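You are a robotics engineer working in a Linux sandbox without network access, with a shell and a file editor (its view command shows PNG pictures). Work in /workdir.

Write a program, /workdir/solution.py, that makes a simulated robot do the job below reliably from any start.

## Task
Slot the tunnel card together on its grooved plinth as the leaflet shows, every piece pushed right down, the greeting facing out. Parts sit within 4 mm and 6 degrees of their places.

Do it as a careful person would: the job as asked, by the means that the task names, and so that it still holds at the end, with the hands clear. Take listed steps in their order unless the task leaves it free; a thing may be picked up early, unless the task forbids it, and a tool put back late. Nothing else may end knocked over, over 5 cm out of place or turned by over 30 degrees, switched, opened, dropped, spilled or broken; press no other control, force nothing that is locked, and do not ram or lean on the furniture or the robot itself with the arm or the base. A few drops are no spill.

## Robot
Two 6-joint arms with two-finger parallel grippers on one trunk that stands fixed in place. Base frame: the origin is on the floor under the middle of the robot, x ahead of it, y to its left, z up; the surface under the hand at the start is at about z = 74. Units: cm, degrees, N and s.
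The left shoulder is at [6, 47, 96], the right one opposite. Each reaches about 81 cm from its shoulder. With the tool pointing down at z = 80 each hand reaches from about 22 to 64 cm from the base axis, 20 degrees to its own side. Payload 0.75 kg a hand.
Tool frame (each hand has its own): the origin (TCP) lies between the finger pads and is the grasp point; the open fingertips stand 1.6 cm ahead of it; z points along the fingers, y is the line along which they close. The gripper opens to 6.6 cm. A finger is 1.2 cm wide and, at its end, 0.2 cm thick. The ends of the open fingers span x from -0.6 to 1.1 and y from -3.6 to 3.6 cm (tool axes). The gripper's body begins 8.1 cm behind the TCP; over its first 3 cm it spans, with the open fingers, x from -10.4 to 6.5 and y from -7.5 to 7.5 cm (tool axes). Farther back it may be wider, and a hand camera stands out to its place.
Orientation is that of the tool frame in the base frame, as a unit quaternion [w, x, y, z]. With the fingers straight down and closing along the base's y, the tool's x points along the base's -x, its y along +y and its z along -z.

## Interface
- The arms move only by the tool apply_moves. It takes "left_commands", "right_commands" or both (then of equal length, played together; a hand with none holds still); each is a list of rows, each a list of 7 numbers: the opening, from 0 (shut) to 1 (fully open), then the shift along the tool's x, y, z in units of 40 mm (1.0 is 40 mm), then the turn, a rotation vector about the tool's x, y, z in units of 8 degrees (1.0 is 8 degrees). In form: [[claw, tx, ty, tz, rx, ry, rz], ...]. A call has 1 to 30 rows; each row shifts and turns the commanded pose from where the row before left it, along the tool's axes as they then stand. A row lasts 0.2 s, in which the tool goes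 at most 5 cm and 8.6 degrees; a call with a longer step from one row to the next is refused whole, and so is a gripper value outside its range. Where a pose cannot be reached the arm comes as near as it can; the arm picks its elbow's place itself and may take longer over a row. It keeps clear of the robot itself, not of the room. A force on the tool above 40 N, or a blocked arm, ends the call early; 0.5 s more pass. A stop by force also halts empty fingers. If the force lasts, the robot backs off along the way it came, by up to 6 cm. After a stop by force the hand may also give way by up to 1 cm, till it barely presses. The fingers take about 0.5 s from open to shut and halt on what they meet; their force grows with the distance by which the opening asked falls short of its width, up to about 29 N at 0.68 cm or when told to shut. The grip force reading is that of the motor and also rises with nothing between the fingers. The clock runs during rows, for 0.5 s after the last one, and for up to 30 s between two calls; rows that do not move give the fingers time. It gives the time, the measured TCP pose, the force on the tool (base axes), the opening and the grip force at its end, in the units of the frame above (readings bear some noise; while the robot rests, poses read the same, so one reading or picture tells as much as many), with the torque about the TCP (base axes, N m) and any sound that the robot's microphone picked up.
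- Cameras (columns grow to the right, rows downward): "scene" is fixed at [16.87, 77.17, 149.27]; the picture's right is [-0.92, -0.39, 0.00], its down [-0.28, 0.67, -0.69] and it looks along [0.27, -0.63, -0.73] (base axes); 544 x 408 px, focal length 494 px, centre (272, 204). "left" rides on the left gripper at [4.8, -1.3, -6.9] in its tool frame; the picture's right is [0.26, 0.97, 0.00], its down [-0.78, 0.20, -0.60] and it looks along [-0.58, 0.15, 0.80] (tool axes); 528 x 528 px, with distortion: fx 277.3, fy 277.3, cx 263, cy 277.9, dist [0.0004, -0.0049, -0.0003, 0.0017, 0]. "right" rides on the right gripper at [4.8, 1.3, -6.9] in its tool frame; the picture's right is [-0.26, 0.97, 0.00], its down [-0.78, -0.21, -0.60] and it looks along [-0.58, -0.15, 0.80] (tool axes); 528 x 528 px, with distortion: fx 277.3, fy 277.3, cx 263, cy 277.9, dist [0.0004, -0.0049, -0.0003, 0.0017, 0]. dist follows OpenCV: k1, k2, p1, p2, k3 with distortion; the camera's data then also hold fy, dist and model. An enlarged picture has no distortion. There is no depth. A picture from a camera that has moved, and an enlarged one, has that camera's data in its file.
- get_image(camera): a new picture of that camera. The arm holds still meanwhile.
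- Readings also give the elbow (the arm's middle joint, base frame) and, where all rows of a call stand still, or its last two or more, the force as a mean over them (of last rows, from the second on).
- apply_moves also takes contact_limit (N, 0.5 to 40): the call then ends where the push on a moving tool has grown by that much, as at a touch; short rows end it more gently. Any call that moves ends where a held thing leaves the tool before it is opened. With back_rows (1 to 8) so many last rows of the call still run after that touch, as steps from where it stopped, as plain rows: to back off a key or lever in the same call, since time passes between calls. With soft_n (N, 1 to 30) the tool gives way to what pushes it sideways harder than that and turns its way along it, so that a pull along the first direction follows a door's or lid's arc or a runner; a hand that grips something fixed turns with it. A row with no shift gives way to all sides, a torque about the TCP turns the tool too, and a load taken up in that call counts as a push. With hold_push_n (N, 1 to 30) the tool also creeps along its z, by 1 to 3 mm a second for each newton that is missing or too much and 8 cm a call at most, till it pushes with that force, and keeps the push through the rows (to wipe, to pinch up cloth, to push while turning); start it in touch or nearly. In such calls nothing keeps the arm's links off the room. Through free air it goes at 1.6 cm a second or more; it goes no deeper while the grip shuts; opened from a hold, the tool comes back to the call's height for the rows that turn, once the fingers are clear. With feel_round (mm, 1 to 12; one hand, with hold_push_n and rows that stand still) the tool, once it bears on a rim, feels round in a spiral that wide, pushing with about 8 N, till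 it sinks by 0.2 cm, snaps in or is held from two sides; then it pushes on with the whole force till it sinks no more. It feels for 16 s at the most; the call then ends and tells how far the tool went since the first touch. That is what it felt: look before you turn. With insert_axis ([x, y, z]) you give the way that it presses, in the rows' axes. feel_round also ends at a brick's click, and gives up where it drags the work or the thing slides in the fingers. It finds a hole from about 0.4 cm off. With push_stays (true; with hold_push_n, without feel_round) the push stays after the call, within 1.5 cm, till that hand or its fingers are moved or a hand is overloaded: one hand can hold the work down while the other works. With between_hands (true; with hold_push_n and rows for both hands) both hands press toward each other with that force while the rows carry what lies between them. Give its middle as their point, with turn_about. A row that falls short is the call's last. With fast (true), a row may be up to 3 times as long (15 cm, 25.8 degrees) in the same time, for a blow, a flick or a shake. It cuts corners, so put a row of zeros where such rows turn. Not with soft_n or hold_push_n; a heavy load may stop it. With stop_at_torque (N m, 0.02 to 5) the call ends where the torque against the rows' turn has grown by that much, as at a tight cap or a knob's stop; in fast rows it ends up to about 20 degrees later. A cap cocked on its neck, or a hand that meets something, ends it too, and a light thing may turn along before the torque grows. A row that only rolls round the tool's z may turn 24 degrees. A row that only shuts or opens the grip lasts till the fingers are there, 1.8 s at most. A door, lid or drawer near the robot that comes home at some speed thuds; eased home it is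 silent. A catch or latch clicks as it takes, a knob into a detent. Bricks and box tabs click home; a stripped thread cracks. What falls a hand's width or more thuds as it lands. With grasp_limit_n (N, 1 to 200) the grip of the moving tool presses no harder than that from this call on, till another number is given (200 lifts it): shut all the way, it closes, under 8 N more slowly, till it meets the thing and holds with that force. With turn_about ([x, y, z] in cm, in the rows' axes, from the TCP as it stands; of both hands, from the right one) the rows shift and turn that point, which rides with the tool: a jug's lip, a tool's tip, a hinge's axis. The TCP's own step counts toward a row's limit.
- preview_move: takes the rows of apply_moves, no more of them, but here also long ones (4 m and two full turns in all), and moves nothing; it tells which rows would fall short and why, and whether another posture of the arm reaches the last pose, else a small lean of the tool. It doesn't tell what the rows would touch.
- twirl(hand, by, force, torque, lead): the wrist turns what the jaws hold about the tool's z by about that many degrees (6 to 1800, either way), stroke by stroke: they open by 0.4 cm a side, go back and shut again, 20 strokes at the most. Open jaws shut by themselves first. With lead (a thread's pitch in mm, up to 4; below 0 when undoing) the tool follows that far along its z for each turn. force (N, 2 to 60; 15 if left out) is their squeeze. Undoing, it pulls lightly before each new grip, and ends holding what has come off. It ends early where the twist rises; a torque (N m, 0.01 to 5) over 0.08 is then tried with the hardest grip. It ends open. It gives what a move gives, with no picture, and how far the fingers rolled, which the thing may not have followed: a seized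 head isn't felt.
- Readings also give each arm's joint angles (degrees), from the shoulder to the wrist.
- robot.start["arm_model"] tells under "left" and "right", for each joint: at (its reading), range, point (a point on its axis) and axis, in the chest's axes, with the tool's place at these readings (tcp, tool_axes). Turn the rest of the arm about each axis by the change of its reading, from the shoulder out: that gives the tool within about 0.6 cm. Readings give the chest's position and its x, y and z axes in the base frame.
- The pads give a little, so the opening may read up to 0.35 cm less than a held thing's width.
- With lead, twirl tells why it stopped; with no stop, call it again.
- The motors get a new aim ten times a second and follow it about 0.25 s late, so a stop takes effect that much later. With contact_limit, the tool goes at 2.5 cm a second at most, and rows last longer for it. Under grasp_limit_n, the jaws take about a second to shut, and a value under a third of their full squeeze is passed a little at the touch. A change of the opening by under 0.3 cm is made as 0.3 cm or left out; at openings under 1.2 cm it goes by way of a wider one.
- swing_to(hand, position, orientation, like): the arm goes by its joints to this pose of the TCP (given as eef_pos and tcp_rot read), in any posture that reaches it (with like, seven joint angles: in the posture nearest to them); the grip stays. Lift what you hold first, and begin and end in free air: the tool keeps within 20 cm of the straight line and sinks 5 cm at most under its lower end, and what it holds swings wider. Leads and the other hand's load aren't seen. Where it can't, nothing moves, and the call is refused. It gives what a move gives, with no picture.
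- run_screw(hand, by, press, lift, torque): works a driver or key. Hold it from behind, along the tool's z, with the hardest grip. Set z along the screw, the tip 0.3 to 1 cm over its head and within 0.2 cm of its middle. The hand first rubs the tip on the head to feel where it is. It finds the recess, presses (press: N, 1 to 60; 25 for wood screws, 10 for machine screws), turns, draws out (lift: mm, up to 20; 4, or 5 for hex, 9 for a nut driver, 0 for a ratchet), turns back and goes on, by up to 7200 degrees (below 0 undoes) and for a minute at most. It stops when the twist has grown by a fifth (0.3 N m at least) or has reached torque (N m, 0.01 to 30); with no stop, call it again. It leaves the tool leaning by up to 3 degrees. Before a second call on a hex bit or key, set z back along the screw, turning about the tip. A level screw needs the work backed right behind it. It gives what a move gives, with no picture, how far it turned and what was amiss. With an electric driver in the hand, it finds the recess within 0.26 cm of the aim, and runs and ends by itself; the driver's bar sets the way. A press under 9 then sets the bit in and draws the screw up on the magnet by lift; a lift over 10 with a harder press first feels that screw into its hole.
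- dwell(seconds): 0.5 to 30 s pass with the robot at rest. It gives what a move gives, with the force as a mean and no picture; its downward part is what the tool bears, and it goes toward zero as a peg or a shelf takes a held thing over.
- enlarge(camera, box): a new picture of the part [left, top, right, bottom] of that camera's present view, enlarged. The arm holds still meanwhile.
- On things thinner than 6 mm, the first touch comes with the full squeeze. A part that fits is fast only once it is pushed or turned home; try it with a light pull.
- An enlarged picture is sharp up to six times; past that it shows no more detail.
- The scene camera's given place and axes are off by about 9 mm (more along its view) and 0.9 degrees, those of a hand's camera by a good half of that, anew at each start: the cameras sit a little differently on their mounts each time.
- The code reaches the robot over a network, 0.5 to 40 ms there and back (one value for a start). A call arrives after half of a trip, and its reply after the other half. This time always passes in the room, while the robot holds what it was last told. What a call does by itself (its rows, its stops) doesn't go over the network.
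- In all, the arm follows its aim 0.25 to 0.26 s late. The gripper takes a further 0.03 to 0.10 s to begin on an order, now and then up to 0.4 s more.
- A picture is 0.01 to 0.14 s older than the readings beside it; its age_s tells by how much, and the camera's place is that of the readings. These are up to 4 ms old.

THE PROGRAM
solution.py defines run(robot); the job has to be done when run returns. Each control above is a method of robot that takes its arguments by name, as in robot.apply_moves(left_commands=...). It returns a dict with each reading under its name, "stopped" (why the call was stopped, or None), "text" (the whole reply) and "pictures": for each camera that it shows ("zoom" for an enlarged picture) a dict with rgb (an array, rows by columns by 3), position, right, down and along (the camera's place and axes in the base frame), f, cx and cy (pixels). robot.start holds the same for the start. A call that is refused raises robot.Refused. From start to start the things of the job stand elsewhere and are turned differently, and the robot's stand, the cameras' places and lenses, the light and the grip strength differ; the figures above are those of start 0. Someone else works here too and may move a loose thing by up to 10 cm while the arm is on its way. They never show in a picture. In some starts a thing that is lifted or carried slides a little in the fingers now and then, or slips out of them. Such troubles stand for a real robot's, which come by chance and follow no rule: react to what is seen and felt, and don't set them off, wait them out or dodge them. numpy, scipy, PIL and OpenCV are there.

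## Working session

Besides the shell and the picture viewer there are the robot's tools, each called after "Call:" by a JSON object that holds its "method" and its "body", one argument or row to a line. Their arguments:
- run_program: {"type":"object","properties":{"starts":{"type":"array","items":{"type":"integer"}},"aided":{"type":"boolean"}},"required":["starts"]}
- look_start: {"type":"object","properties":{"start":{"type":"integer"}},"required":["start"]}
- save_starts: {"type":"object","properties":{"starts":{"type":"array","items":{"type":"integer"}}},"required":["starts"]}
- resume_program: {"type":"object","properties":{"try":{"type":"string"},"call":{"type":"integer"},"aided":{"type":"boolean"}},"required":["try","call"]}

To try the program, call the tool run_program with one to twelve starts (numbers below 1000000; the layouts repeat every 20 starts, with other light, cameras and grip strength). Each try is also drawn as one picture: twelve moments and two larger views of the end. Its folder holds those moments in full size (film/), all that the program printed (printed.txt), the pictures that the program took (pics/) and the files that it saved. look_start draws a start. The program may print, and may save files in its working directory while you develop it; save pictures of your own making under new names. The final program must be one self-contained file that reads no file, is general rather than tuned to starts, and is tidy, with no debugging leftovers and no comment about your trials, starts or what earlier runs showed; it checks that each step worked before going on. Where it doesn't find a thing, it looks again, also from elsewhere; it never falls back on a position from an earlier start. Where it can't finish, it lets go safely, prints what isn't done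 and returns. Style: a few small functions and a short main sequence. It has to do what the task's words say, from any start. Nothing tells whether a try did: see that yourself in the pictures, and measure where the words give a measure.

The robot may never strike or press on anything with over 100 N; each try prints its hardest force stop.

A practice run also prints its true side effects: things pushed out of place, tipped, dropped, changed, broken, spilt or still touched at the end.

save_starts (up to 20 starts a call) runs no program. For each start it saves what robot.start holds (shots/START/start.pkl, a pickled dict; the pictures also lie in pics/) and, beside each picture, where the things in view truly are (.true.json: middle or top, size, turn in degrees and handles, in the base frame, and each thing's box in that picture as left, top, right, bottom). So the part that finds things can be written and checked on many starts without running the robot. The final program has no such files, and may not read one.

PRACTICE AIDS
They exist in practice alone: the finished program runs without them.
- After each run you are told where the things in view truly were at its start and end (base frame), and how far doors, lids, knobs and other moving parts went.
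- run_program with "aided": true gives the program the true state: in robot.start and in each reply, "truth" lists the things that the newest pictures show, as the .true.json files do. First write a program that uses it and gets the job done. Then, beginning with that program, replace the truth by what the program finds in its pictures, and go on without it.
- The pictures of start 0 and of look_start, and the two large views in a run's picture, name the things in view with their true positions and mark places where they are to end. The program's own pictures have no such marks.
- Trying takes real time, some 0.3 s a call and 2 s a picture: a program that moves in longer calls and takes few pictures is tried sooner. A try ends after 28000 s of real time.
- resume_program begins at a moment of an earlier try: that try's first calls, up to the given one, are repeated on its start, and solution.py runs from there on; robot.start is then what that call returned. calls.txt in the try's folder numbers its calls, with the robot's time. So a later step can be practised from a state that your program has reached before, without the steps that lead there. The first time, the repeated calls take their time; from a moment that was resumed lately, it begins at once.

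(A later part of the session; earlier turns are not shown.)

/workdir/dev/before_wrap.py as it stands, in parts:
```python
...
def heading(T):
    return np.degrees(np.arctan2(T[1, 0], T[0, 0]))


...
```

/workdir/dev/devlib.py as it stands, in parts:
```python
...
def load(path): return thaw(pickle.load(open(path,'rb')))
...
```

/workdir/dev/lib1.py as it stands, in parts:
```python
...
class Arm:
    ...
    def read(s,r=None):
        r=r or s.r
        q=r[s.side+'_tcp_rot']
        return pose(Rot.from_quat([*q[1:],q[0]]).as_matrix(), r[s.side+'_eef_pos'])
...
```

Call:
{"method": "run_program", "body": {
  "starts": [189,190,191,192,193,194,195,196,197,198,199,200]
}}

```text
start 189: the program ran to its end; ended at 1257 s after 640 calls; force stops 0; side effects: none; picture: runs/115_start189/film.png
truly, at the start (base frame, cm): grooved plinth middle [38.0, 3.0, 76.3], turned -90.0 degrees; yellow back panel middle [46.9, 34.8, 80.7], turned -90.0 degrees; purple frame middle [37.3, -28.8, 80.7], turned -90.0 degrees; green frame middle [27.7, 34.7, 80.7], turned -90.0 degrees; pink frame middle [46.8, -28.8, 80.7], turned -90.0 degrees; white frame middle [37.1, 34.8, 80.7], turned -90.0 degrees; slotted strip middle [42.0, 19.8, 76.8], turned -90.0 degrees; slotted strip middle [32.5, 19.7, 76.8], turned -90.0 degrees; orange card butterfly middle [28.1, -26.1, 78.1], turned -90.0 degrees; blue card butterfly middle [28.0, -14.1, 78.1], turned -90.0 degrees; greeting plaque middle [40.0, -13.8, 76.9], turned -90.0 degrees; grey project board middle [37.0, 3.0, 75.1], turned -90.0 degrees; tunnel card leaflet middle [65.1, 3.3, 87.3], turned -85.0 degrees
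truly, at the end (base frame, cm): grooved plinth middle [33.9, 0.8, 76.3], turned -86.0 degrees; yellow back panel middle [39.7, 1.3, 81.9], turned -86.0 degrees; purple frame middle [37.7, 1.2, 81.9], turned -86.0 degrees; green frame middle [35.7, 1.0, 81.9], turned -86.0 degrees; pink frame middle [33.7, 0.9, 81.9], turned -86.0 degrees; white frame middle [31.7, 0.7, 81.9], turned -86.0 degrees; slotted strip middle [36.0, -4.1, 87.3], turned 4.0 degrees; slotted strip middle [35.3, 6.2, 87.3], turned 4.0 degrees; orange card butterfly middle [29.3, 5.9, 79.3], turned -86.0 degrees; blue card butterfly middle [30.0, -4.8, 79.3], turned -86.0 degrees; greeting plaque middle [27.7, 0.3, 78.1], turned -86.0 degrees

start 190: the program ran to its end; ended at 1412 s after 709 calls; force stops 0; side effects: none; picture: runs/115_start190/film.png
truly, at the start (base frame, cm): grooved plinth middle [45.2, 19.2, 76.3], turned -10.0 degrees; yellow back panel middle [51.5, 50.9, 80.7], turned -91.0 degrees; purple frame middle [40.1, -12.4, 80.7], turned -91.0 degrees; green frame middle [32.3, 51.4, 80.7], turned -91.0 degrees; pink frame middle [49.6, -12.7, 80.7], turned -91.0 degrees; white frame middle [41.7, 51.2, 80.7], turned -91.0 degrees; slotted strip middle [46.2, 36.0, 76.8], turned -91.0 degrees; slotted strip middle [36.7, 36.3, 76.8], turned -91.0 degrees; orange card butterfly middle [31.0, -9.4, 78.1], turned -91.0 degrees; blue card butterfly middle [31.3, 2.6, 78.1], turned -91.0 degrees; greeting plaque middle [43.3, 2.5, 76.9], turned -91.0 degrees; grey project board middle [40.7, 19.4, 75.1], turned -91.0 degrees; tunnel card leaflet middle [71.6, 13.6, 87.3], turned -93.0 degrees
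truly, at the end (base frame, cm): grooved plinth middle [33.5, 17.4, 76.3], turned -89.0 degrees; yellow back panel middle [39.3, 17.6, 81.9], turned -89.0 degrees; purple frame middle [37.3, 17.5, 81.9], turned -89.0 degrees; green frame middle [35.3, 17.5, 81.9], turned -89.0 degrees; pink frame middle [33.3, 17.4, 81.9], turned -89.0 degrees; white frame middle [31.3, 17.4, 81.9], turned -89.0 degrees; slotted strip middle [35.2, 22.6, 87.3], turned 2.0 degrees; slotted strip middle [35.5, 12.3, 87.3], turned 2.0 degrees; orange card butterfly middle [29.2, 22.6, 79.3], turned -89.0 degrees; blue card butterfly middle [29.3, 12.0, 79.3], turned -89.0 degrees; greeting plaque middle [27.3, 17.2, 78.1], turned -89.0 degrees; grey project board middle [40.6, 19.4, 75.1], turned -92.0 degrees
the plinth is not where it was.

start 191: the program ran to its end; ended at 1335 s after 679 calls; force stops 0; side effects: none; picture: runs/115_start191/film.png
truly, at the start (base frame, cm): grooved plinth middle [44.9, 13.4, 76.3], turned -9.0 degrees; yellow back panel middle [57.7, 45.1, 80.7], turned -91.0 degrees; purple frame middle [47.4, -18.4, 80.7], turned -91.0 degrees; green frame middle [38.4, 45.2, 80.7], turned -91.0 degrees; pink frame middle [56.8, -18.5, 80.7], turned -91.0 degrees; white frame middle [47.9, 45.2, 80.7], turned -91.0 degrees; slotted strip middle [52.6, 30.1, 76.8], turned -91.0 degrees; slotted strip middle [43.1, 30.2, 76.8], turned -91.0 degrees; orange card butterfly middle [38.2, -15.5, 78.1], turned -91.0 degrees; blue card butterfly middle [38.3, -3.5, 78.1], turned -91.0 degrees; greeting plaque middle [50.3, -3.5, 76.9], turned -91.0 degrees; grey project board middle [47.4, 13.4, 75.1], turned -91.0 degrees; tunnel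 card leaflet middle [77.1, 8.7, 87.3], turned -81.0 degrees
truly, at the end (base frame, cm): grooved plinth middle [41.3, 10.7, 76.3], turned -90.0 degrees; yellow back panel middle [47.1, 10.8, 81.9], turned -90.0 degrees; purple frame middle [45.1, 10.8, 81.9], turned -90.0 degrees; green frame middle [43.1, 10.8, 81.9], turned -90.0 degrees; pink frame middle [41.1, 10.8, 81.9], turned -90.0 degrees; white frame middle [39.1, 10.7, 81.9], turned -90.0 degrees; slotted strip middle [43.1, 5.6, 87.3], turned -179.0 degrees; slotted strip middle [43.1, 15.9, 87.3], turned 1.0 degrees; orange card butterfly middle [37.1, 16.0, 79.3], turned -90.0 degrees; blue card butterfly middle [37.2, 5.4, 79.3], turned -90.0 degrees; greeting plaque middle [35.1, 10.7, 78.1], turned -90.0 degrees

start 192: the program ran to its end; ended at 2706 s after 1402 calls; force stops 0; side effects: none; picture: runs/115_start192/film.png
truly, at the start (base frame, cm): grooved plinth middle [39.9, 9.6, 76.3], turned 27.0 degrees; yellow back panel middle [47.2, 41.1, 80.7], turned -91.0 degrees; purple frame middle [36.1, -22.3, 80.7], turned -91.0 degrees; green frame middle [27.9, 41.5, 80.7], turned -91.0 degrees; pink frame middle [45.5, -22.5, 80.7], turned -91.0 degrees; white frame middle [37.3, 41.3, 80.7], turned -91.0 degrees; slotted strip middle [41.8, 26.2, 76.8], turned -91.0 degrees; slotted strip middle [32.3, 26.4, 76.8], turned -91.0 degrees; orange card butterfly middle [26.9, -19.3, 78.1], turned -91.0 degrees; blue card butterfly middle [27.1, -7.3, 78.1], turned -91.0 degrees; greeting plaque middle [39.1, -7.4, 76.9], turned -91.0 degrees; grey project board middle [36.5, 9.5, 75.1], turned -91.0 degrees; tunnel card leaflet middle [64.4, 7.8, 87.3],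 turned -95.0 degrees
truly, at the end (base frame, cm): grooved plinth middle [36.4, 5.0, 76.3], turned -90.0 degrees; yellow back panel middle [42.0, 5.0, 81.9], turned -90.0 degrees; purple frame middle [40.0, 5.0, 81.9], turned -90.0 degrees; green frame middle [38.0, 5.0, 81.9], turned -90.0 degrees; pink frame middle [36.0, 5.0, 81.9], turned -90.0 degrees; white frame middle [34.0, 5.0, 81.9], turned -90.0 degrees; slotted strip middle [37.9, -0.2, 87.3], turned -180.0 degrees; slotted strip middle [37.9, 10.2, 87.3], turned 0.0 degrees; orange card butterfly middle [32.2, 10.4, 79.3], turned -90.0 degrees; blue card butterfly middle [32.2, -0.3, 79.3], turned -89.0 degrees; greeting plaque middle [30.2, 5.1, 78.1], turned -90.0 degrees; grey project board middle [36.5, 9.5, 75.1], turned -91.0 degrees
the white frame is not seen in the fingers.
the white frame is not seen in the fingers.
the white frame is not seen in the fingers.
the white frame does not find its groove.
the left strip does not go down.
the right strip is not right down in its place.
the orange butterfly does not find its groove.
the orange butterfly does not find its groove.
the orange butterfly does not find its groove.

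start 193: the program ran to its end; ended at 1430 s after 723 calls; force stops 0; side effects: none; picture: runs/115_start193/film.png
truly, at the start (base frame, cm): grooved plinth middle [45.7, 2.8, 76.3], turned 161.0 degrees; yellow back panel middle [58.0, 35.3, 80.7], turned -90.0 degrees; purple frame middle [48.2, -28.3, 80.7], turned -90.0 degrees; green frame middle [38.7, 35.3, 80.7], turned -90.0 degrees; pink frame middle [57.7, -28.3, 80.7], turned -90.0 degrees; white frame middle [48.2, 35.3, 80.7], turned -90.0 degrees; slotted strip middle [53.0, 20.3, 76.8], turned -90.0 degrees; slotted strip middle [43.5, 20.3, 76.8], turned -90.0 degrees; orange card butterfly middle [39.0, -25.5, 78.1], turned -90.0 degrees; blue card butterfly middle [39.0, -13.5, 78.1], turned -90.0 degrees; greeting plaque middle [51.0, -13.3, 76.9], turned -90.0 degrees; grey project board middle [48.0, 3.5, 75.1], turned -90.0 degrees
truly, at the end (base frame, cm): grooved plinth middle [42.2, -0.6, 76.3], turned -90.0 degrees; yellow back panel middle [48.0, -0.6, 81.9], turned -90.0 degrees; purple frame middle [46.0, -0.7, 81.9], turned -90.0 degrees; green frame middle [44.0, -0.7, 81.9], turned -90.0 degrees; pink frame middle [42.0, -0.7, 81.9], turned -90.0 degrees; white frame middle [40.0, -0.7, 81.9], turned -90.0 degrees; slotted strip middle [44.1, -5.9, 87.3], turned 1.0 degrees; slotted strip middle [44.0, 4.5, 87.3], turned 0.0 degrees; orange card butterfly middle [38.0, 4.7, 79.3], turned -90.0 degrees; blue card butterfly middle [38.1, -5.9, 79.3], turned -90.0 degrees; greeting plaque middle [36.1, -0.7, 78.1], turned -90.0 degrees

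start 194: the program ran to its end; ended at 1208 s after 624 calls; force stops 0; side effects: none; picture: runs/115_start194/film.png
truly, at the start (base frame, cm): grooved plinth middle [38.0, -1.0, 76.3], turned -90.0 degrees; yellow back panel middle [47.1, 30.7, 80.7], turned -90.0 degrees; purple frame middle [37.2, -32.8, 80.7], turned -90.0 degrees; green frame middle [27.8, 30.8, 80.7], turned -90.0 degrees; pink frame middle [46.6, -32.9, 80.7], turned -90.0 degrees; white frame middle [37.3, 30.8, 80.7], turned -90.0 degrees; slotted strip middle [42.1, 15.7, 76.8], turned -90.0 degrees; slotted strip middle [32.6, 15.8, 76.8], turned -90.0 degrees; orange card butterfly middle [27.9, -30.0, 78.1], turned -90.0 degrees; blue card butterfly middle [28.0, -18.0, 78.1], turned -90.0 degrees; greeting plaque middle [40.0, -17.9, 76.9], turned -90.0 degrees; grey project board middle [37.0, -1.0, 75.1], turned -90.0 degrees; tunnel card leaflet middle [67.1, -4.8, 87.3], turned -98.0 degrees
truly, at the end (base frame, cm): grooved plinth middle [34.1, -0.5, 76.3], turned -87.0 degrees; yellow back panel middle [39.9, -0.2, 81.9], turned -87.0 degrees; purple frame middle [37.9, -0.3, 81.9], turned -87.0 degrees; green frame middle [35.9, -0.4, 81.9], turned -87.0 degrees; pink frame middle [33.9, -0.5, 81.9], turned -87.0 degrees; white frame middle [31.9, -0.6, 81.9], turned -87.0 degrees; slotted strip middle [35.6, 4.8, 87.3], turned 3.0 degrees; slotted strip middle [36.2, -5.6, 87.3], turned 3.0 degrees; orange card butterfly middle [29.6, 4.6, 79.3], turned -87.0 degrees; blue card butterfly middle [30.1, -6.0, 79.3], turned -87.0 degrees; greeting plaque middle [27.8, -0.8, 78.1], turned -87.0 degrees

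start 195: the program ran to its end; ended at 2225 s after 1066 calls; force stops 0; side effects: none; picture: runs/115_start195/film.png
truly, at the start (base frame, cm): grooved plinth middle [38.4, 13.3, 76.3], turned 160.0 degrees; yellow back panel middle [53.0, 45.3, 80.7], turned -90.0 degrees; purple frame middle [43.2, -18.3, 80.7], turned -90.0 degrees; green frame middle [33.7, 45.3, 80.7], turned -90.0 degrees; pink frame middle [52.7, -18.3, 80.7], turned -90.0 degrees; white frame middle [43.2, 45.3, 80.7], turned -90.0 degrees; slotted strip middle [48.0, 30.3, 76.8], turned -90.0 degrees; slotted strip middle [38.5, 30.3, 76.8], turned -90.0 degrees; orange card butterfly middle [34.0, -15.5, 78.1], turned -90.0 degrees; blue card butterfly middle [34.0, -3.5, 78.1], turned -90.0 degrees; greeting plaque middle [46.0, -3.3, 76.9], turned -90.0 degrees; grey project board middle [43.0, 13.5, 75.1], turned -90.0 degrees
truly, at the end (base frame, cm): grooved plinth middle [35.8, 10.6, 76.3], turned -86.0 degrees; yellow back panel middle [41.7, 11.0, 81.9], turned -86.0 degrees; purple frame middle [39.7, 10.9, 81.9], turned -86.0 degrees; green frame middle [37.7, 10.7, 81.9], turned -86.0 degrees; pink frame middle [35.7, 10.6, 81.9], turned -86.0 degrees; white frame middle [33.7, 10.4, 81.9], turned -86.0 degrees; slotted strip middle [37.4, 15.9, 87.3], turned 4.0 degrees; slotted strip middle [38.2, 5.6, 87.3], turned 5.0 degrees; orange card butterfly middle [31.2, 15.5, 79.3], turned -86.0 degrees; blue card butterfly middle [32.0, 5.0, 79.3], turned -85.0 degrees; greeting plaque middle [29.6, 10.1, 78.1], turned -85.0 degrees; grey project board middle [42.9, 13.5, 75.1], turned -90.0 degrees
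the right strip is not right down in its place.
the right strip is not right down in its place.
the right strip is not right down in its place.
the right strip is not right down in its place.
the left strip is not right down in its place.
the plinth has moved.

start 196: the program ran to its end; ended at 1201 s after 621 calls; force stops 0; side effects: none; picture: runs/115_start196/film.png
truly, at the start (base frame, cm): grooved plinth middle [41.1, -0.1, 76.3], turned -80.0 degrees; yellow back panel middle [53.0, 30.3, 80.7], turned -90.0 degrees; purple frame middle [43.2, -33.3, 80.7], turned -90.0 degrees; green frame middle [33.7, 30.3, 80.7], turned -90.0 degrees; pink frame middle [52.7, -33.3, 80.7], turned -90.0 degrees; white frame middle [43.2, 30.3, 80.7], turned -90.0 degrees; slotted strip middle [48.0, 15.3, 76.8], turned -90.0 degrees; slotted strip middle [38.5, 15.3, 76.8], turned -90.0 degrees; orange card butterfly middle [34.0, -30.5, 78.1], turned -90.0 degrees; blue card butterfly middle [34.0, -18.5, 78.1], turned -90.0 degrees; greeting plaque middle [46.0, -18.3, 76.9], turned -90.0 degrees; grey project board middle [43.0, -1.5, 75.1], turned -90.0 degrees; tunnel card leaflet middle [69.6, -5.7, 87.3], turned -90.0 degrees
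truly, at the end (base frame, cm): grooved plinth middle [38.0, -0.1, 76.3], turned -90.0 degrees; yellow back panel middle [43.8, -0.1, 81.9], turned -90.0 degrees; purple frame middle [41.8, -0.1, 81.9], turned -90.0 degrees; green frame middle [39.8, -0.1, 81.9], turned -90.0 degrees; pink frame middle [37.8, -0.1, 81.9], turned -90.0 degrees; white frame middle [35.8, -0.1, 81.9], turned -90.0 degrees; slotted strip middle [39.8, -5.2, 87.3], turned 0.0 degrees; slotted strip middle [39.9, 5.1, 87.3], turned 180.0 degrees; orange card butterfly middle [33.9, 5.2, 79.3], turned -90.0 degrees; blue card butterfly middle [33.8, -5.3, 79.3], turned -89.0 degrees; greeting plaque middle [31.8, -0.1, 78.1], turned -90.0 degrees

start 197: the program ran to its end; ended at 1408 s after 678 calls; force stops 0; side effects: none; picture: runs/115_start197/film.png
truly, at the start (base frame, cm): grooved plinth middle [43.9, 3.4, 76.3], turned 43.0 degrees; yellow back panel middle [52.5, 35.3, 80.7], turned -92.0 degrees; purple frame middle [40.4, -27.9, 80.7], turned -92.0 degrees; green frame middle [33.2, 36.0, 80.7], turned -92.0 degrees; pink frame middle [49.8, -28.2, 80.7], turned -92.0 degrees; white frame middle [42.7, 35.7, 80.7], turned -92.0 degrees; slotted strip middle [46.9, 20.5, 76.8], turned -92.0 degrees; slotted strip middle [37.4, 20.9, 76.8], turned -92.0 degrees; orange card butterfly middle [31.2, -24.7, 78.1], turned -92.0 degrees; blue card butterfly middle [31.7, -12.7, 78.1], turned -92.0 degrees; greeting plaque middle [43.7, -13.0, 76.9], turned -92.0 degrees; grey project board middle [41.3, 3.9, 75.1], turned -92.0 degrees; tunnel card leaflet middle [71.4, 0.7, 87.3], turned -89.0 degrees
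truly, at the end (base frame, cm): grooved plinth middle [35.3, 1.9, 76.3], turned -93.0 degrees; yellow back panel middle [41.1, 1.6, 81.9], turned -93.0 degrees; purple frame middle [39.1, 1.7, 81.9], turned -93.0 degrees; green frame middle [37.1, 1.8, 81.9], turned -93.0 degrees; pink frame middle [35.1, 1.8, 81.9], turned -93.0 degrees; white frame middle [33.1, 1.9, 81.9], turned -93.0 degrees; slotted strip middle [37.4, 6.9, 87.3], turned -3.0 degrees; slotted strip middle [36.9, -3.4, 87.3], turned -3.0 degrees; orange card butterfly middle [31.4, 7.4, 79.3], turned -93.0 degrees; blue card butterfly middle [30.9, -3.1, 79.3], turned -92.0 degrees; greeting plaque middle [29.1, 2.3, 78.1], turned -92.0 degrees
the plinth is not where it was.

start 198: the program ran to its end; ended at 1410 s after 706 calls; force stops 0; side effects: none; picture: runs/115_start198/film.png
truly, at the start (base frame, cm): grooved plinth middle [40.7, 8.7, 76.3], turned 77.0 degrees; yellow back panel middle [55.7, 41.4, 80.7], turned -89.0 degrees; purple frame middle [46.8, -22.3, 80.7], turned -89.0 degrees; green frame middle [36.4, 41.2, 80.7], turned -89.0 degrees; pink frame middle [56.3, -22.1, 80.7], turned -89.0 degrees; white frame middle [45.9, 41.3, 80.7], turned -89.0 degrees; slotted strip middle [50.9, 26.4, 76.8], turned -89.0 degrees; slotted strip middle [41.4, 26.2, 76.8], turned -89.0 degrees; orange card butterfly middle [37.6, -19.6, 78.1], turned -89.0 degrees; blue card butterfly middle [37.4, -7.6, 78.1], turned -89.0 degrees; greeting plaque middle [49.4, -7.2, 76.9], turned -89.0 degrees; grey project board middle [46.1, 9.5, 75.1], turned -89.0 degrees
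truly, at the end (base frame, cm): grooved plinth middle [41.1, 6.3, 76.3], turned -88.0 degrees; yellow back panel middle [46.8, 6.5, 81.9], turned -88.0 degrees; purple frame middle [44.8, 6.5, 81.9], turned -88.0 degrees; green frame middle [42.8, 6.4, 81.9], turned -88.0 degrees; pink frame middle [40.8, 6.3, 81.9], turned -88.0 degrees; white frame middle [38.8, 6.3, 81.9], turned -88.0 degrees; slotted strip middle [43.0, 1.3, 87.3], turned 2.0 degrees; slotted strip middle [42.7, 11.6, 87.3], turned 2.0 degrees; orange card butterfly middle [36.7, 11.5, 79.3], turned -89.0 degrees; blue card butterfly middle [37.0, 1.0, 79.3], turned -88.0 degrees; greeting plaque middle [34.9, 6.2, 78.1], turned -88.0 degrees

start 199: the program ran to its end; ended at 1364 s after 688 calls; force stops 0; side effects: none; picture: runs/115_start199/film.png
truly, at the start (base frame, cm): grooved plinth middle [38.7, 13.5, 76.3], turned 30.0 degrees; yellow back panel middle [52.3, 45.4, 80.7], turned -91.0 degrees; purple frame middle [41.8, -18.0, 80.7], turned -91.0 degrees; green frame middle [33.0, 45.7, 80.7], turned -91.0 degrees; pink frame middle [51.2, -18.1, 80.7], turned -91.0 degrees; white frame middle [42.5, 45.6, 80.7], turned -91.0 degrees; slotted strip middle [47.1, 30.5, 76.8], turned -91.0 degrees; slotted strip middle [37.6, 30.6, 76.8], turned -91.0 degrees; orange card butterfly middle [32.6, -15.1, 78.1], turned -91.0 degrees; blue card butterfly middle [32.7, -3.1, 78.1], turned -91.0 degrees; greeting plaque middle [44.7, -3.1, 76.9], turned -91.0 degrees; grey project board middle [41.9, 13.8, 75.1], turned -91.0 degrees
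truly, at the end (base frame, cm): grooved plinth middle [33.5, 8.9, 76.3], turned -86.0 degrees; yellow back panel middle [39.3, 9.3, 81.9], turned -86.0 degrees; purple frame middle [37.3, 9.2, 81.9], turned -86.0 degrees; green frame middle [35.3, 9.1, 81.9], turned -86.0 degrees; pink frame middle [33.3, 8.9, 81.9], turned -86.0 degrees; white frame middle [31.3, 8.8, 81.9], turned -86.0 degrees; slotted strip middle [35.7, 3.9, 87.3], turned -176.0 degrees; slotted strip middle [35.0, 14.2, 87.3], turned 4.0 degrees; orange card butterfly middle [29.0, 13.9, 79.3], turned -86.0 degrees; blue card butterfly middle [29.7, 3.4, 79.3], turned -87.0 degrees; greeting plaque middle [27.3, 8.4, 78.1], turned -86.0 degrees; grey project board middle [41.7, 13.7, 75.1], turned -91.0 degrees

start 200: the program ran to its end; ended at 1611 s after 758 calls; force stops 0; side effects: none; picture: runs/115_start200/film.png
truly, at the start (base frame, cm): grooved plinth middle [43.7, 11.2, 76.3], turned 87.0 degrees; yellow back panel middle [50.7, 45.1, 80.7], turned -90.0 degrees; purple frame middle [41.3, -18.6, 80.7], turned -90.0 degrees; green frame middle [31.4, 44.9, 80.7], turned -90.0 degrees; pink frame middle [50.8, -18.5, 80.7], turned -90.0 degrees; white frame middle [40.9, 45.0, 80.7], turned -90.0 degrees; slotted strip middle [45.8, 30.0, 76.8], turned -90.0 degrees; slotted strip middle [36.3, 30.0, 76.8], turned -90.0 degrees; orange card butterfly middle [32.0, -15.8, 78.1], turned -90.0 degrees; blue card butterfly middle [32.0, -3.8, 78.1], turned -90.0 degrees; greeting plaque middle [44.0, -3.6, 76.9], turned -90.0 degrees; grey project board middle [40.9, 13.2, 75.1], turned -90.0 degrees
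truly, at the end (base frame, cm): grooved plinth middle [36.3, 10.5, 76.3], turned -91.0 degrees; yellow back panel middle [42.1, 10.4, 81.9], turned -91.0 degrees; purple frame middle [40.0, 10.5, 81.9], turned -91.0 degrees; green frame middle [38.1, 10.5, 81.9], turned -91.0 degrees; pink frame middle [36.1, 10.5, 81.9], turned -91.0 degrees; white frame middle [34.1, 10.6, 81.9], turned -91.0 degrees; slotted strip middle [38.2, 15.7, 87.3], turned 179.0 degrees; slotted strip middle [38.0, 5.3, 87.3], turned -1.0 degrees; orange card butterfly middle [32.0, 15.9, 79.3], turned -91.0 degrees; blue card butterfly middle [32.0, 5.4, 79.3], turned -91.0 degrees; greeting plaque middle [30.1, 10.6, 78.1], turned -91.0 degrees; grey project board middle [40.7, 13.2, 75.1], turned -89.0 degrees
the left strip does not go down.
```

```bash
cd /workdir && cp dev/final_1900.py solution.py; sed -n '/== white/,/== left/p' runs/115_start192/log.txt | sed 's/P 0[^]]*\] //g; s/  */ /g' | grep -v -E "^(settle|L |CHECKP|$)" | cut -c1-260 | head -48
```

```text
== white frame waiting l-4.8/-45h 0.48 -1 0 378
closed [ 0.02 -0. 0.08] 0.15 389
0.65 0.65 0.64 d [-0.29 -0.04 0.04 -0.29 0.52 -0.59] at [-0.36 7.69 0.2 7.26 -0.26 11.36] 396
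0.58 0.60 0.59 d [ 0.01 0.04 -0. -0.08 -0.16 0.16] at [ 0.16 4.07 0.28 7.24 -0.95 11.92] 400
 25,-3,-6 27,-4,-3 30,-5,6 28,-24,31|4,-32,23|-13,-64,11|-10,-73,10|-10,-70,6|-6,-32,-210.62 0.67 0.66 d [ 0.02 0.06 0.01 -1.34 -0.19 0.35] at [ 0.19 0.94 -0.06 -0.98 0.31 0.74] 416
CATCH False
0.70 0.70 0.69 d [ 0.01 0.03 -0.01 1.28 0.12 0.19] at [ 0.51 2.52 -0.47 0.61 0.53 0.95] 420
 39,5,-11 40,2,4 40,1,11 41,-0,17 42,-2,27 27,-21,44|11,-32,22|-23,-69,11|-10,-75,15|-12,-74,9|-31,-47,-250.55 0.66 0.61 d [ 0. 0.03 0.03 -2.44 -0.95 0.86] at [ 0.1 0.81 0.02 -2.67 -0.05 1.07] 436
|-23,-66,-800.40 0.58 0.40 d [ 0.04 0.02 -0.02 -5.69 -0.25 0.23] at [ 0.07 0.68 -0.15 -5.74 1.75 1.21] 440
CATCH False
0.42 0.43 0.40 d [-0.1 0.12 -0.19 1.63 -0.35 0.04] 
RAISED fit_hold < measure < w < find_groove < put_in < seat < seat 444
Setback: the white frame is not seen in the fingers.
board [ 36.23 9.24 -91.62] 0.62
== white frame held l-4.5/-44h 0.55 -1 0 456
0.31 0.33 0.30 d [-0.1 -0. -0.03 1.29 0.54 -0.91] 
RAISED fit_hold < measure < w < bring < put_in < seat < seat 463
Setback: the white frame is not seen in the fingers.
board [ 36.19 9.24 -91.58] 0.71
== white frame held l-4.5/-44h 0.56 -1 0 477
0.37 0.40 0.39 d [-0.02 -0.09 0.03 0.79 -0.78 0.85] at [ 0.91 7.28 0.21 7.28 -3.16 13.96] 484
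0.38 0.39 0.36 d [ 0.05 -0.04 0.03 -0.82 0.92 0.06] 
RAISED fit_hold < measure < w < bring < put_in < seat < seat 488
Setback: the white frame is not seen in the fingers.
board [ 36.22 9.25 -91.58] 0.8
== white frame held l-4.5/-42h 0.22 -1 0 500
0.38 0.46 0.41 d [-0.07 0.14 0.01 3.93 -0.39 -0.72] at [ 0.51 7.81 -1.11 14.64 1.89 12.16] 507
0.67 0.68 0.67 d [ 0.03 0.03 -0.01 0.01 0.16 -0.08] at [ 0.58 3.67 -0.05 7.2 -1.03 12.33] 511
 23,-0,-11 23,-2,-5 27,-4,8 27,-5,11 28,-14,18|-1,-39,15|-13,-61,5|-14,-73,8|-13,-70,4|-45,-69,-320.64 0.75 0.72 d [ 0.01 0.15 -0. -2.24 -0.39 2.48] at [ 0.19 0.8 -0.05 -2.45 0.45 2.27] 529
CATCH False
0.70 0.68 0.68 d [-0.03 -0.1 -0.01 2.04 0.22 0.05] at [ 0.41 2.24 -0.51 -0.04 1. 2.33] 533
 29,-2,-10 32,-2,-10 32,-7,14 31,-8,23 30,-10,32 27,-17,39|11,-36,23|-9,-69,14|-12,-77,9|-14,-73,10|-42,-54,-300.70 0.78 0.51 d [ 0.03 0.14 0.02 -3.13 -0.69 1.41] at [ 0.14 0.87 0.05 -3.13 -0.18 1.46] 549
CATCH False
0.34 0.72 0.71 d [-0.05 -0.11 -0.03 3.22 0.65 0.34] at [ 0.42 2.29 -0.68 0.44 0.89 1.87] 553
 21,1,-32 23,-2,-22 22,-3,-16 21,-6,2 24,-5,-1 21,-8,14 18,-6,17 20,-7,26 21,-7,34 19,-8,41 10,-22,58|-0,-34,28|-3,-59,21|-9,-58,12|-14,-62,6|-27,-36,-290.46 0.78 0.81 d [ 0.06 0.18 0.03 -3.52 -1.04 1.32] at [ 0.19 0.99 0.08 -3.36 -0.46 1.16] 575
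CATCH False
0.37 0.69 0.54 d [-0.03 -0.13 -0.04 3.57 0.89 0.13] at [ 0.5 2.54 -0.9 0.71 1.17 1.34] 579
 32,-4,6 29,-17,14 25,-22,24|12,-39,12|-9,-65,10|-5,-69,10|-7,-67,-5|-38,-46,-380.49 0.75 0.71 d [ 0.04 0.17 0.03 -1.99 -1.24 2.08] at [ 0.23 0.96 0.07 -1.76 -0.43 1.98] 594
CATCH False
0.74 0.75 0.75 d [-0.03 -0.12 -0.04 1.93 1.23 0.03] at [ 0.49 2.46 -0.69 0.52 1.17 2.1 ] 598
RAISED find_groove < put_in < seat < seat < persist < run < <lambda> 598
Setback: the white frame does not find its groove.
board [ 36.22 9.26 -91.62] 0.77
== white frame held l-4.5/-35h r+4.8/+45c 0.48 1 0 610
0.75 0.77 0.76 d [ 0.08 0.09 -0.03 -0.33 0.18 0.06] shown 616
== white frame held l-4.6/-35h r+4.8/+45c 0.48 1 0 616
closed [-0.09 -0.01 0.05] 0.15 625
0.62 0.61 0.61 d [ 0.09 -0.08 0. 0.03 0.59 -0. ] at [ 0.33 7.42 -0.23 7.35 0.87 -11.8 ] 633
```

```bash
cd /workdir && sed -n '1,/^def confirm_plinth/p' src/i_push.py | head -60; sed -n '/^def arrange/,$p' src/i_push.py; cat > dev/pp.py <<'F'
exec(open('/workdir/dev/offl.py').read())
for f in sorted(glob.glob(f'/workdir/runs/{sys.argv[1]}/ck_*.pkl'),key=os.path.getmtime):
    d=pickle.load(open(f,'rb')); P=d['cell']['plinth']; print(os.path.basename(f)[3:-4],d['n'],P[:2,3],round(heading(P),1),end='; ')
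F
python3 dev/pp.py 115_start192
```

```text
# ---------------------------------------------------------------- pushing the plinth round to face the robot

GYRATION, PUSH_HEIGHT, NEAREST_PLINTH = 10.6, PLINTH_TOP - 1.0, 33.3


def list_pushes():
    """Pushes with a fingertip, as complex numbers in the plinth's frame: place, normal, force and length."""
    return np.array([(1j ** quarter * complex(across * Plinth.half[quarter % 2], -Plinth.half[1 - quarter % 2]),
                      1j ** (quarter + 1), 1j ** (quarter + 1) * np.exp(1j * slant), length)
                     for quarter, across, slant, length in itertools.product(
                         range(4), (-0.8, -0.4, 0, 0.4, 0.8), (-0.3, 0, 0.3), (0.8, 1.7, 3.2, 5.5))]).T


def pushed(place, facing, pushes, share=1.0):
    """Where a share of each push takes a plinth that slides on its corners."""
    point, _, force, length = pushes
    angle = (point.conj() * force).imag / GYRATION ** 2 * length.real * share
    return place + facing * force * length * share * np.exp(0.5j * angle), facing * np.exp(1j * angle)


def astray(cell, place):
    """How far a place on the board is from the plinth's best one: at the front, between the arms.
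    Nearer to the robot counts for less, as long as that leaves the hands room before its stand."""
    nearest = NEAREST_PLINTH - cell.board[0, 3]
    off = place - complex(np.clip(cell.board[1, 3], -2, 3.5), np.clip(nearest + 1.5, -5.5, -1.5))
    return np.hypot(off.real, np.max([off.imag, -0.5 * off.imag, 2.5 * (nearest - place.imag)], axis=0))


def rank_pushes(cell):
    """The pushes that bring the plinth toward its best place, best first.
    Each is judged with the best one after it, of those that have not been turned down."""
    on_board, pushes = inv(cell.board) @ cell.plinth, list_pushes()
    posts = np.array([complex(x + k * KINDS[cut].foot, y) for cut, x, y in HOLDERS for k in (-1, -0.5, 0, 0.5, 1)])
    posts = posts[abs(posts.real) < 20]

    def cost(place, facing):
        finger = place + facing * (pushes[0] - pushes[1])
        total = 9 * np.clip(2.3 - abs(finger[..., None] - posts).min(-1), 0, None)
        for share in (0.5, 1.0):
            there, turned = pushed(place, facing, pushes, share)
            seen = (posts - there[..., None]) / turned[..., None]
            gap = np.maximum(abs(seen.real) - Plinth.half[0], abs(seen.imag) - Plinth.half[1]).min(-1)
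            total = total + 3 * np.clip(1.5 - gap, 0, None) + 3 * np.clip(abs(there.imag + 1) - 6.5, 0, None)
        return total, abs(np.angle(turned, deg=True)) / 4 + 0.7 * astray(cell, there), there, turned

    start = np.array(complex(*on_board[:2, 3])), np.exp(1j * np.radians(heading(on_board)))
    risk, rest, places, facings = cost(*start)
    later = np.add(*cost(places[:, None], facings[:, None])[:2])
    for _ in pushes.T:
        best = np.argmin(risk + 0.25 * rest + np.minimum(later.min(1) + 0.5, rest))
        yield pushes[:, best]
        risk[best] = later[:, best] = np.inf


def push_poses(cell, push, tilt, bearing):
    """The tool's way for a push, with the hand leaning by tilt toward bearing; and the plinth's poses."""
    tool = turn("z", bearing + 180) @ turn("y", -tilt) @ DOWN @ shift(z=-TIP)
    tips = np.vstack([np.linspace(f.corners[:4], f.corners[4:8], 12).reshape(-1, 3) for f in Arm.fingers(tool, 0)])
def arrange(cell):
    """Finds the plinth and the board, and pushes the plinth to the board's front, between the arms,
    till it faces the robot. The leeway is wide with pieces on the plinth, and it grows with each push."""
    locate_plinth(cell, next(arm for arm in cell.arms if not arm.load))
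    survey(cell)
    for pushes in range(12 if cell.placed() else 45):
        on_board, leeway = inv(cell.board) @ cell.plinth, (2.3 if cell.placed() else 0.9) + pushes / 25
        if abs(heading(on_board)) < 4 * leeway and astray(cell, complex(*on_board[:2, 3])) < 1.5 * leeway:
            return survey(cell) if pushes else None
        push_plinth(cell)
    if not cell.placed():
        raise Trouble("the plinth would not face the robot")
yello 178 [34.76  6.25] -92.5; purpl 228 [34.92  5.93] -92.8; green 276 [34.92  5.83] -92.8; pink 327 [35.26  5.16] -94.1; white 378 [35.33  5.03] -93.6; white2 456 [36.12  4.8 ] -92.2; white3 477 [36.07  4.79] -92.2; white4 500 [36.14  4.79] -92.2; white5 610 [36.18  4.75] -91.9; left 666 [36.19  4.78] -91.3; left2 729 [36.22  4.74] -91.4; right 759 [36.21  4.75] -91.5; right2 808 [36.26  4.68] -91.4; orang 811 [36.23  4.74] -91.5; orang2 931 [36.25  4.71] -91.4; orang3 1038 [36.32  4.7 ] -91.4; orang4 1143 [36.36  4.69] -91.3; blue 1237 [36.34  4.7 ] -91.0; greet 1281 [36.32  4.65] -90.5; left3 1347 [36.13  5.03] -91.4; right3 1397 [36.    4.79] -90.3; 
```

```bash
cd /workdir && sed -n '/== left/,$p' runs/115_start192/log.txt | sed 's/P 0[^]]*\] //g; s/  */ /g; s/0\.[0-9][0-9] 0\.[0-9][0-9] d \[[^]]*\]//' | grep -E "^==|INSPECT|Setback|\|" | cut -c1-210 | head -44
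```

```text
== left strip waiting l-0.6/+10c 0.45 0 0 666
Setback: the left strip does not go down.
== left strip held l-0.8/+10c 0.48 0 0 729
c [-0.18 0.22 -0. ]c [-0.13 0.22 -0.03]c [-0.02 0.23 -0.02] INSPECT [ 0.01 -0.01 0.03 0.01 0. 0. ] seated 759
== right strip waiting l-0.6/+10c 0.49 0 0 759
c [-0.12 0.27 -0.11]c [-0.04 0.28 -0.1 ] INSPECT [-0.33 -0.02 -0.01 -0.33 -0.05 -0.03] standing 797
Setback: the right strip is not right down in its place.
 INSPECT [-0.28 0.01 -0.03 -0.28 -0. -0.03] seated 810
== orange butterfly waiting l-0.9/-45h 0.24 -1 0 811
 13,-3,-48 13,-4,-40 17,-4,-21 16,-4,-19 13,-25,1|12,-26,-0|5,-21,-4|-1,-14,-9|0,-9,-15|1,2,-110.63  at [ 0.27 1.15 -0.07 0.19 -0.54 0.61] 853
 13,-6,-27 12,-8,-19 8,-28,-0|9,-28,-4|5,-24,-6|3,-17,-13|0,-8,-10|3,-2,-130.65  at [ 0.35 1.14 -0.06 -0.33 -0.17 1.02] 873
 3,-6,-35 19,-6,-30 1,-7,-25 12,-7,-15 16,-7,-11 10,-30,4|12,-30,1|8,-25,-1|-0,-19,-5|1,-13,-9|-3,-4,-100.62  at [ 0.3 1.14 -0.08 0.25 -0.19 1.05] 894
 10,-8,-27 16,-7,-15 0,-30,2|2,-29,-0|0,-26,-1|1,-17,-8|2,-11,-7|4,-2,-70.62  at [ 0.35 1.14 -0.08 0.16 0.18 1.12] 915
Setback: the orange butterfly does not find its groove.
== orange butterfly held l-0.6/-44h 0.43 -1 0 931
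 10,0,-29 11,-0,-30 15,-2,-20 8,-2,-9 11,-22,3|13,-23,0|11,-19,-3|9,-12,-3|8,-5,-3|7,2,-40.62  at [ 0.37 1.21 0. 0.13 -0.44 1.36] 959
 6,-4,-26 9,-5,-24 14,-6,-11 12,-8,-3 14,-29,8|12,-29,6|8,-25,3|5,-15,-1|8,-11,-6|6,-4,-70.59  at [ 0.41 1.19 -0.02 0.28 -0.46 1.18] 980
 6,-0,-61 21,-3,-48 22,-3,-46 8,-3,-32 8,-3,-29 13,-3,-23 12,-1,-12 24,-4,-8 8,-21,8|6,-24,9|3,-20,2|6,-13,-1|6,-7,-9|5,4,-70.64  at [ 0.39 1.16 -0.02 0.57 -0.57 1.19] 1003
 11,-0,-31 11,-2,-18 6,-3,-13 3,-25,3|7,-27,-4|4,-18,-3|5,-14,-9|5,-5,-14|3,0,-90.61  at [ 0.38 1.19 -0. 0.14 0.01 1.32] 1022
Setback: the orange butterfly does not find its groove.
== orange butterfly held l-0.6/-43h 0.46 -1 0 1038
 15,1,-37 20,-1,-28 12,-2,-18 14,-22,-0|15,-21,-4|6,-19,-2|6,-12,-4|4,-7,-6|7,2,-60.58  at [ 0.39 1.2 -0. -0.13 -0.01 1.24] 1065
 19,-3,-38 17,-4,-33 14,-3,-22 7,-25,-1|8,-24,-4|8,-17,-6|7,-12,-8|6,-5,-6|7,-0,-40.54  at [ 0.42 1.2 -0.05 0.51 -0.13 1.45] 1085
 14,-4,-48 11,-2,-41 17,-3,-35 11,-3,-30 12,-2,-16 9,-24,5|11,-26,-4|9,-20,-6|9,-12,-7|6,-7,-7|5,-0,-70.57  at [ 0.38 1.19 -0.03 0.16 -0. 1.49] 1106
 6,-6,-16 7,-7,-14 14,-25,6|15,-25,3|13,-22,2|12,-16,-5|9,-8,-6|8,-4,-70.54  at [ 0.42 1.17 -0.03 0.3 -0.08 1.49] 1127
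Setback: the orange butterfly does not find its groove.
== orange butterfly held l-0.6/-42h 0.54 -1 0 1143
 13,-11,-15 12,-11,-15 12,-10,-9 7,-21,8|3,-32,5|5,-24,-3|3,-17,-3|7,-11,-7|4,-6,-80.62  at [ 0.42 1.17 -0.01 -0.08 -0.14 0.88] 1171
 13,-3,-34 7,-4,-22 5,-26,3|7,-26,-0|9,-20,-7|6,-14,-8|9,-7,-7|5,0,-90.61  at [ 0.37 1.17 -0.01 0.13 -0.03 1.03] 1190
 4,1,-57 18,0,-46 14,0,-36 18,-0,-23 10,-22,-2|11,-24,-3|13,-19,-6|10,-12,-8|8,-5,-5|10,1,-90.60  at [ 0.36 1.17 -0.02 0.3 -0.16 0.94] 1210
 20,3,-38 19,3,-31 19,-0,-23 13,-1,-7 -9,-43,7|-15,-56,7|-18,-72,7|-17,-74,2|-21,-86,-0|-18,-76,-10.56  at [ 0.03 0.35 -0.01 0.49 -0.13 -0.1 ] 1229
|-6,-107,-80.62  at [-0.02 0.02 -0. -0.7 -0.2 -2.79] 1233
|-0,-109,-3CATCH True
 INSPECT [-0.01 0.08 0.01 -0.01 0.06 0.01] seated 1237
== blue butterfly waiting r+0.9/+55h 0.19 1 0 1237
 -29,-5,-30 -17,-4,-13 -19,-5,-8 3,-15,8|2,-17,4|-5,-36,7|-5,-53,7|4,-54,10|6,-69,90.62  at [ 0.05 0.53 -0.02 -0. 0.22 -0.66] 1273
|-3,-124,60.61  at [ 0.05 -0.06 -0.04 -0.24 0.56 -0.67] 1277
|-4,-122,1CATCH True
 INSPECT [0.02 0.08 0.01 0.02 0.08 0.01] seated 1281
== greeting plaque waiting r+2.6/+58c l-1.0/+5c 0.68 -1 0 1281
== greeting plaque held r+2.7/+58c l-1.0/+5c 0.68 -1 0 1298
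 22,17,-34 24,15,-33 24,16,-26 29,14,-21 31,14,-18 36,-11,-5|7,-62,6|-15,-87,12|-21,-108,15|-21,-106,16|-14,-77,40.66  at [-0.01 0.2 -0.03 0.49 0.16 -3.4 ] 1339
|-26,-95,-30.81  at [-0.01 0.04 -0.01 0.6 0.04 0.93] 1343
|-26,-96,-5CATCH True
```

```bash
cd /workdir && sed -n '/== orange/,$p' runs/115_start192/log.txt | sed 's/P 0[^]]*\] //g; s/  */ /g; s/^ [-0-9, ]*|/|/' | grep -v -E "^(settle|L |CHECKP|CATCH|$)" | cut -c1-200 | head -10; echo; sed -n '/== right/,/== orange/p' runs/115_start195/log.txt | sed 's/P 0[^]]*\] //g; s/  */ /g; s/0\.[0-9][0-9] 0\.[0-9][0-9] d \[[^]]*\]//' | grep -E "^==|INSPECT|Setback|^\[" | cut -c1-250 | head -30; python3 dev/pp.py 115_start195
```

```text
== orange butterfly waiting l-0.9/-45h 0.24 -1 0 811
closed [-0.03 -0.03 0.02] 0.11 823
0.55 0.55 0.55 d [-0.28 0.02 0.06 0.42 0.51 -0.26] at [ 0.23 6.84 -0.36 3.64 0.14 12.58] 832
0.57 0.56 0.57 d [ 0. 0.03 -0.02 -0.3 0.18 0.34] at [ 0.51 2.67 0.12 2.2 -0.5 12.83] 836
|12,-26,-0|5,-21,-4|-1,-14,-9|0,-9,-15|1,2,-110.63 0.62 0.64 d [-0.02 -0.03 0.03 -0.67 -0.36 -0.25] at [ 0.27 1.15 -0.07 0.19 -0.54 0.61] 853
0.58 0.57 0.51 d [ 0.02 0.01 -0.02 0.69 -0.01 0.03] at [ 0.71 2.86 -0.41 1.11 -0.45 1.12] 857
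|9,-28,-4|5,-24,-6|3,-17,-13|0,-8,-10|3,-2,-130.65 0.66 0.61 d [-0. 0.01 0.02 -0.97 -0.19 0.31] at [ 0.35 1.14 -0.06 -0.33 -0.17 1.02] 873
0.58 0.58 0.55 d [ 0.01 -0.02 -0.02 0.95 0.13 -0.23] at [ 0.67 2.87 -0.35 1.11 -0.08 1.1 ] 877
|12,-30,1|8,-25,-1|-0,-19,-5|1,-13,-9|-3,-4,-100.62 0.60 0.59 d [-0.02 0. 0.02 -0.36 -0.1 0.21] at [ 0.3 1.14 -0.08 0.25 -0.19 1.05] 894
0.56 0.55 0.49 d [ 0.01 0.03 -0.02 0.49 0.08 0.11] at [ 0.74 2.97 -0.33 1.41 -0.39 1.9 ] 898

== right strip waiting l-0.6/+10c 0.45 0 0 508
[0.09 1.74 0.01][0.09 1.18 0. ][ 0.06 0.93 -0.01][-0.06 0.79 0.1 ][-0.09 0.24 0.12][-0.01 0.24 0.21]0.78  at [ 0.25 0.03 0.08 -0.05 0.33 -0.23] 545
c [0.04 0.25 0.11] INSPECT [ 0.47 0.02 0.04 0.47 -0.02 0.04] standing 549
Setback: the right strip is not right down in its place.
 INSPECT [ 0.42 0.02 0.13 0.42 -0.02 0.07] standing 562
== right strip standing l+0.6/-10h 0.61 0 0 563
[0.02 1.66 0.01][0.04 1.11 0.05][0.04 0.8 0.05][0.04 0.3 0.05][-0.04 0.18 0.02]0.68  at [-0.3 -0.01 0.04 0.06 0.2 -0.16] 593
c [-0.05 0.21 -0.02] INSPECT [-0.37 0.01 -0.02 -0.37 0.01 -0.02] standing 597
Setback: the right strip is not right down in its place.
 INSPECT [-0.39 0.01 -0. -0.39 0.01 -0. ] standing 611
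== right strip standing l-0.6/+10c 0.62 0 0 612
[-0.05 1.32 -0.06][-0. 1.07 0.01][-0.01 0.68 0.01][-0.01 0.23 -0.01][0.16 0.2 0.03]0.67  at [ 0.38 0.07 0.05 -0.23 -0.21 -0.08] 641
c [0.17 0.31 0.02]c [-0.04 0.33 0.04] INSPECT [0.4 0.09 0.03 0.4 0.03 0.04] standing 646
Setback: the right strip is not right down in its place.
 INSPECT [0.4 0.06 0.05 0.4 0.04 0.07] standing 659
== right strip standing l+0.6/-10h 0.58 0 0 660
[-0.07 1.77 -0. ][0.09 1.65 0.06][-0.01 1.15 0.01][-0.09 0.9 -0.02][ 0.06 0.71 -0.04][0.05 0.37 0. ][-0.08 0.26 -0.05][-0.03 0.28 -0.08][0.08 0.27 0.02][-0.05 0.27 0.01]0.79  at [0.07 0.08 0.04 0.15 0.03 0.26] 703
c [-0.12 0.3 0.04]c [-0.16 0.31 0.02]c [-0.06 0.34 -0.01] INSPECT [-0.33 0.07 -0.03 -0.33 0.1 -0.02] standing 709
Setback: the right strip is not right down in its place.
 INSPECT [-0.37 0.02 -0.04 -0.37 0.08 -0.02] standing 723
== right strip standing l-0.6/+10c 0.61 0 0 724
[-0.01 1.46 -0.08][ 0.01 1.13 -0.03][-0. 0.68 -0.05][-0. 0.26 -0.04][ 0.13 0.21 -0.03]0.78  at [ 0.32 0.04 -0.01 -0.32 0.01 0.15] 755
c [ 0.12 0.28 -0.04]c [0.04 0.29 0.04] INSPECT [0.26 0.08 0.03 0.26 0.03 0.04] seated 760
== orange butterfly waiting l-1.2/-40h 0.42 -1 0 760
yello 137 [35.52 10.71] -89.6; purpl 187 [35.43 10.83] -89.1; green 246 [35.42 10.97] -88.9; pink 296 [35.29 11.21] -88.7; white 401 [34.96 11.7 ] -84.0; left 459 [34.79 11.84] -84.2; right 508 [34.92 11.66] -84.6; right2 560 [34.9  11.72] -84.6; right3 609 [34.93 11.67] -84.5; right4 657 [34.9 11.7] -84.6; right5 721 [35.23 11.79] -83.9; orang 760 [35.17 11.67] -84.0; blue 813 [34.77 11.66] -82.4; greet 865 [34.77 11.8 ] -82.5; left2 932 [35.1  11.62] -80.7; left3 1020 [35.24 10.65] -85.9; right6 1061 [35.21 10.48] -85.8; 
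```

```bash
cd /workdir && sed -n '/== orange/,$p' runs/115_start192/log.txt | grep -v -E "^(settle|L |CHECKP|CATCH|$)" | head -10 | grep -o -E "P 0[^]]*\]|at \[[^]]*\]" | sed 's/  */ /g' | tr '\n' ' '; echo; echo; sed -n '/== right/,/== orange/p' runs/115_start195/log.txt | grep -v -E "^(settle|L |CHECKP|$)" | sed 's/  */ /g' | sed -n '3,6p;12,16p' | cut -c1-330
```

```text
P 0.98 0.93 [-0.03 -0.03 0.05] P 0.77 0.6 [ 0.01 -0.03 -0. ] at [ 0.23 6.84 -0.36 3.64 0.14 12.58] P 0.72 0.5 [-0. -0. -0.03] at [ 0.51 2.67 0.12 2.2 -0.5 12.83] P 0.73 0.57 [0.02 0.02 0.02] at [ 0.27 1.15 -0.07 0.19 -0.54 0.61] P 0.77 0.58 [-0.01 -0.01 -0.02] at [ 0.71 2.86 -0.41 1.11 -0.45 1.12] P 0.74 0.59 [0.01 0.03 0.01] at [ 0.35 1.14 -0.06 -0.33 -0.17 1.02] P 0.81 0.6 [-0. -0.01 0.03] at [ 0.67 2.87 -0.35 1.11 -0.08 1.1 ] P 0.79 0.57 [0. 0. 0.02] at [ 0.3 1.14 -0.08 0.25 -0.19 1.05] P 0.71 0.49 [ 0. -0.01 -0.03] at [ 0.74 2.97 -0.33 1.41 -0.39 1.9 ] 

P 0.93 0.49 [ 0.01 0.05 -0.02] P 0.84 0.59 [-0.01 -0.01 0.01] 0.59 0.64 0.63 d [ 0. 0.16 -0.15 -0.03 -0.78 0.05] at [ 0.55 6.72 -0.07 0.61 -0.57 0.36] 528
P 0.91 0.8 [0. 0.01 0.01] 0.69 0.70 0.71 d [-0.24 0.09 0.22 -0.08 0.43 -0.14] at [-0.01 2.48 0.32 0.53 0.63 -0.19] 532
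[0.09 1.74 0.01][0.09 1.18 0. ][ 0.06 0.93 -0.01][-0.06 0.79 0.1 ][-0.09 0.24 0.12][-0.01 0.24 0.21]P 0.94 0.52 [ 0.01 -0.02 0.02] 0.78 0.76 0.75 d [-0.01 0. 0.01 0.33 0.08 -0.33] at [ 0.25 0.03 0.08 -0.05 0.33 -0.23] 545
c [0.04 0.25 0.11]P 0.92 0.8 [-0. -0.01 -0.01] 0.64 0.63 d [ 0.47 0. 0.04 0.06 -0.01 -0.21] INSPECT [ 0.47 0.02 0.04 0.47 -0.02 0.04] standing 549
closed [-0.04 0.03 -0.05] 0.15 571
P 0.96 0.87 [ 0.02 0.03 -0.03] P 0.95 0.75 [ 0.02 -0.01 -0.04] 0.45 0.67 0.67 d [ 0.11 0.31 -0.06 -0.02 -0.25 0.02] at [-0.15 7.03 -0.12 -0.31 0. -0.21] 580
P 0.96 0.88 [0. 0.02 0. ] 0.70 0.70 0.70 d [-0.02 -0.01 0.01 0.03 -0.14 0.06] at [-0.19 2.84 0.09 -0.31 0.02 -0.13] 584
[0.02 1.66 0.01][0.04 1.11 0.05][0.04 0.8 0.05][0.04 0.3 0.05][-0.04 0.18 0.02]P 0.96 0.8 [-0.01 0.02 0.01] 0.68 0.68 0.71 d [-0.03 0. -0. -0.16 -0.13 0.04] at [-0.3 -0.01 0.04 0.06 0.2 -0.16] 593
c [-0.05 0.21 -0.02]P 0.97 0.8 [-0.01 0. -0.01] 0.77 0.78 d [-0.37 0.01 -0.02 0.08 0.01 -0.02] INSPECT [-0.37 0.01 -0.02 -0.37 0.01 -0.02] standing 597
```

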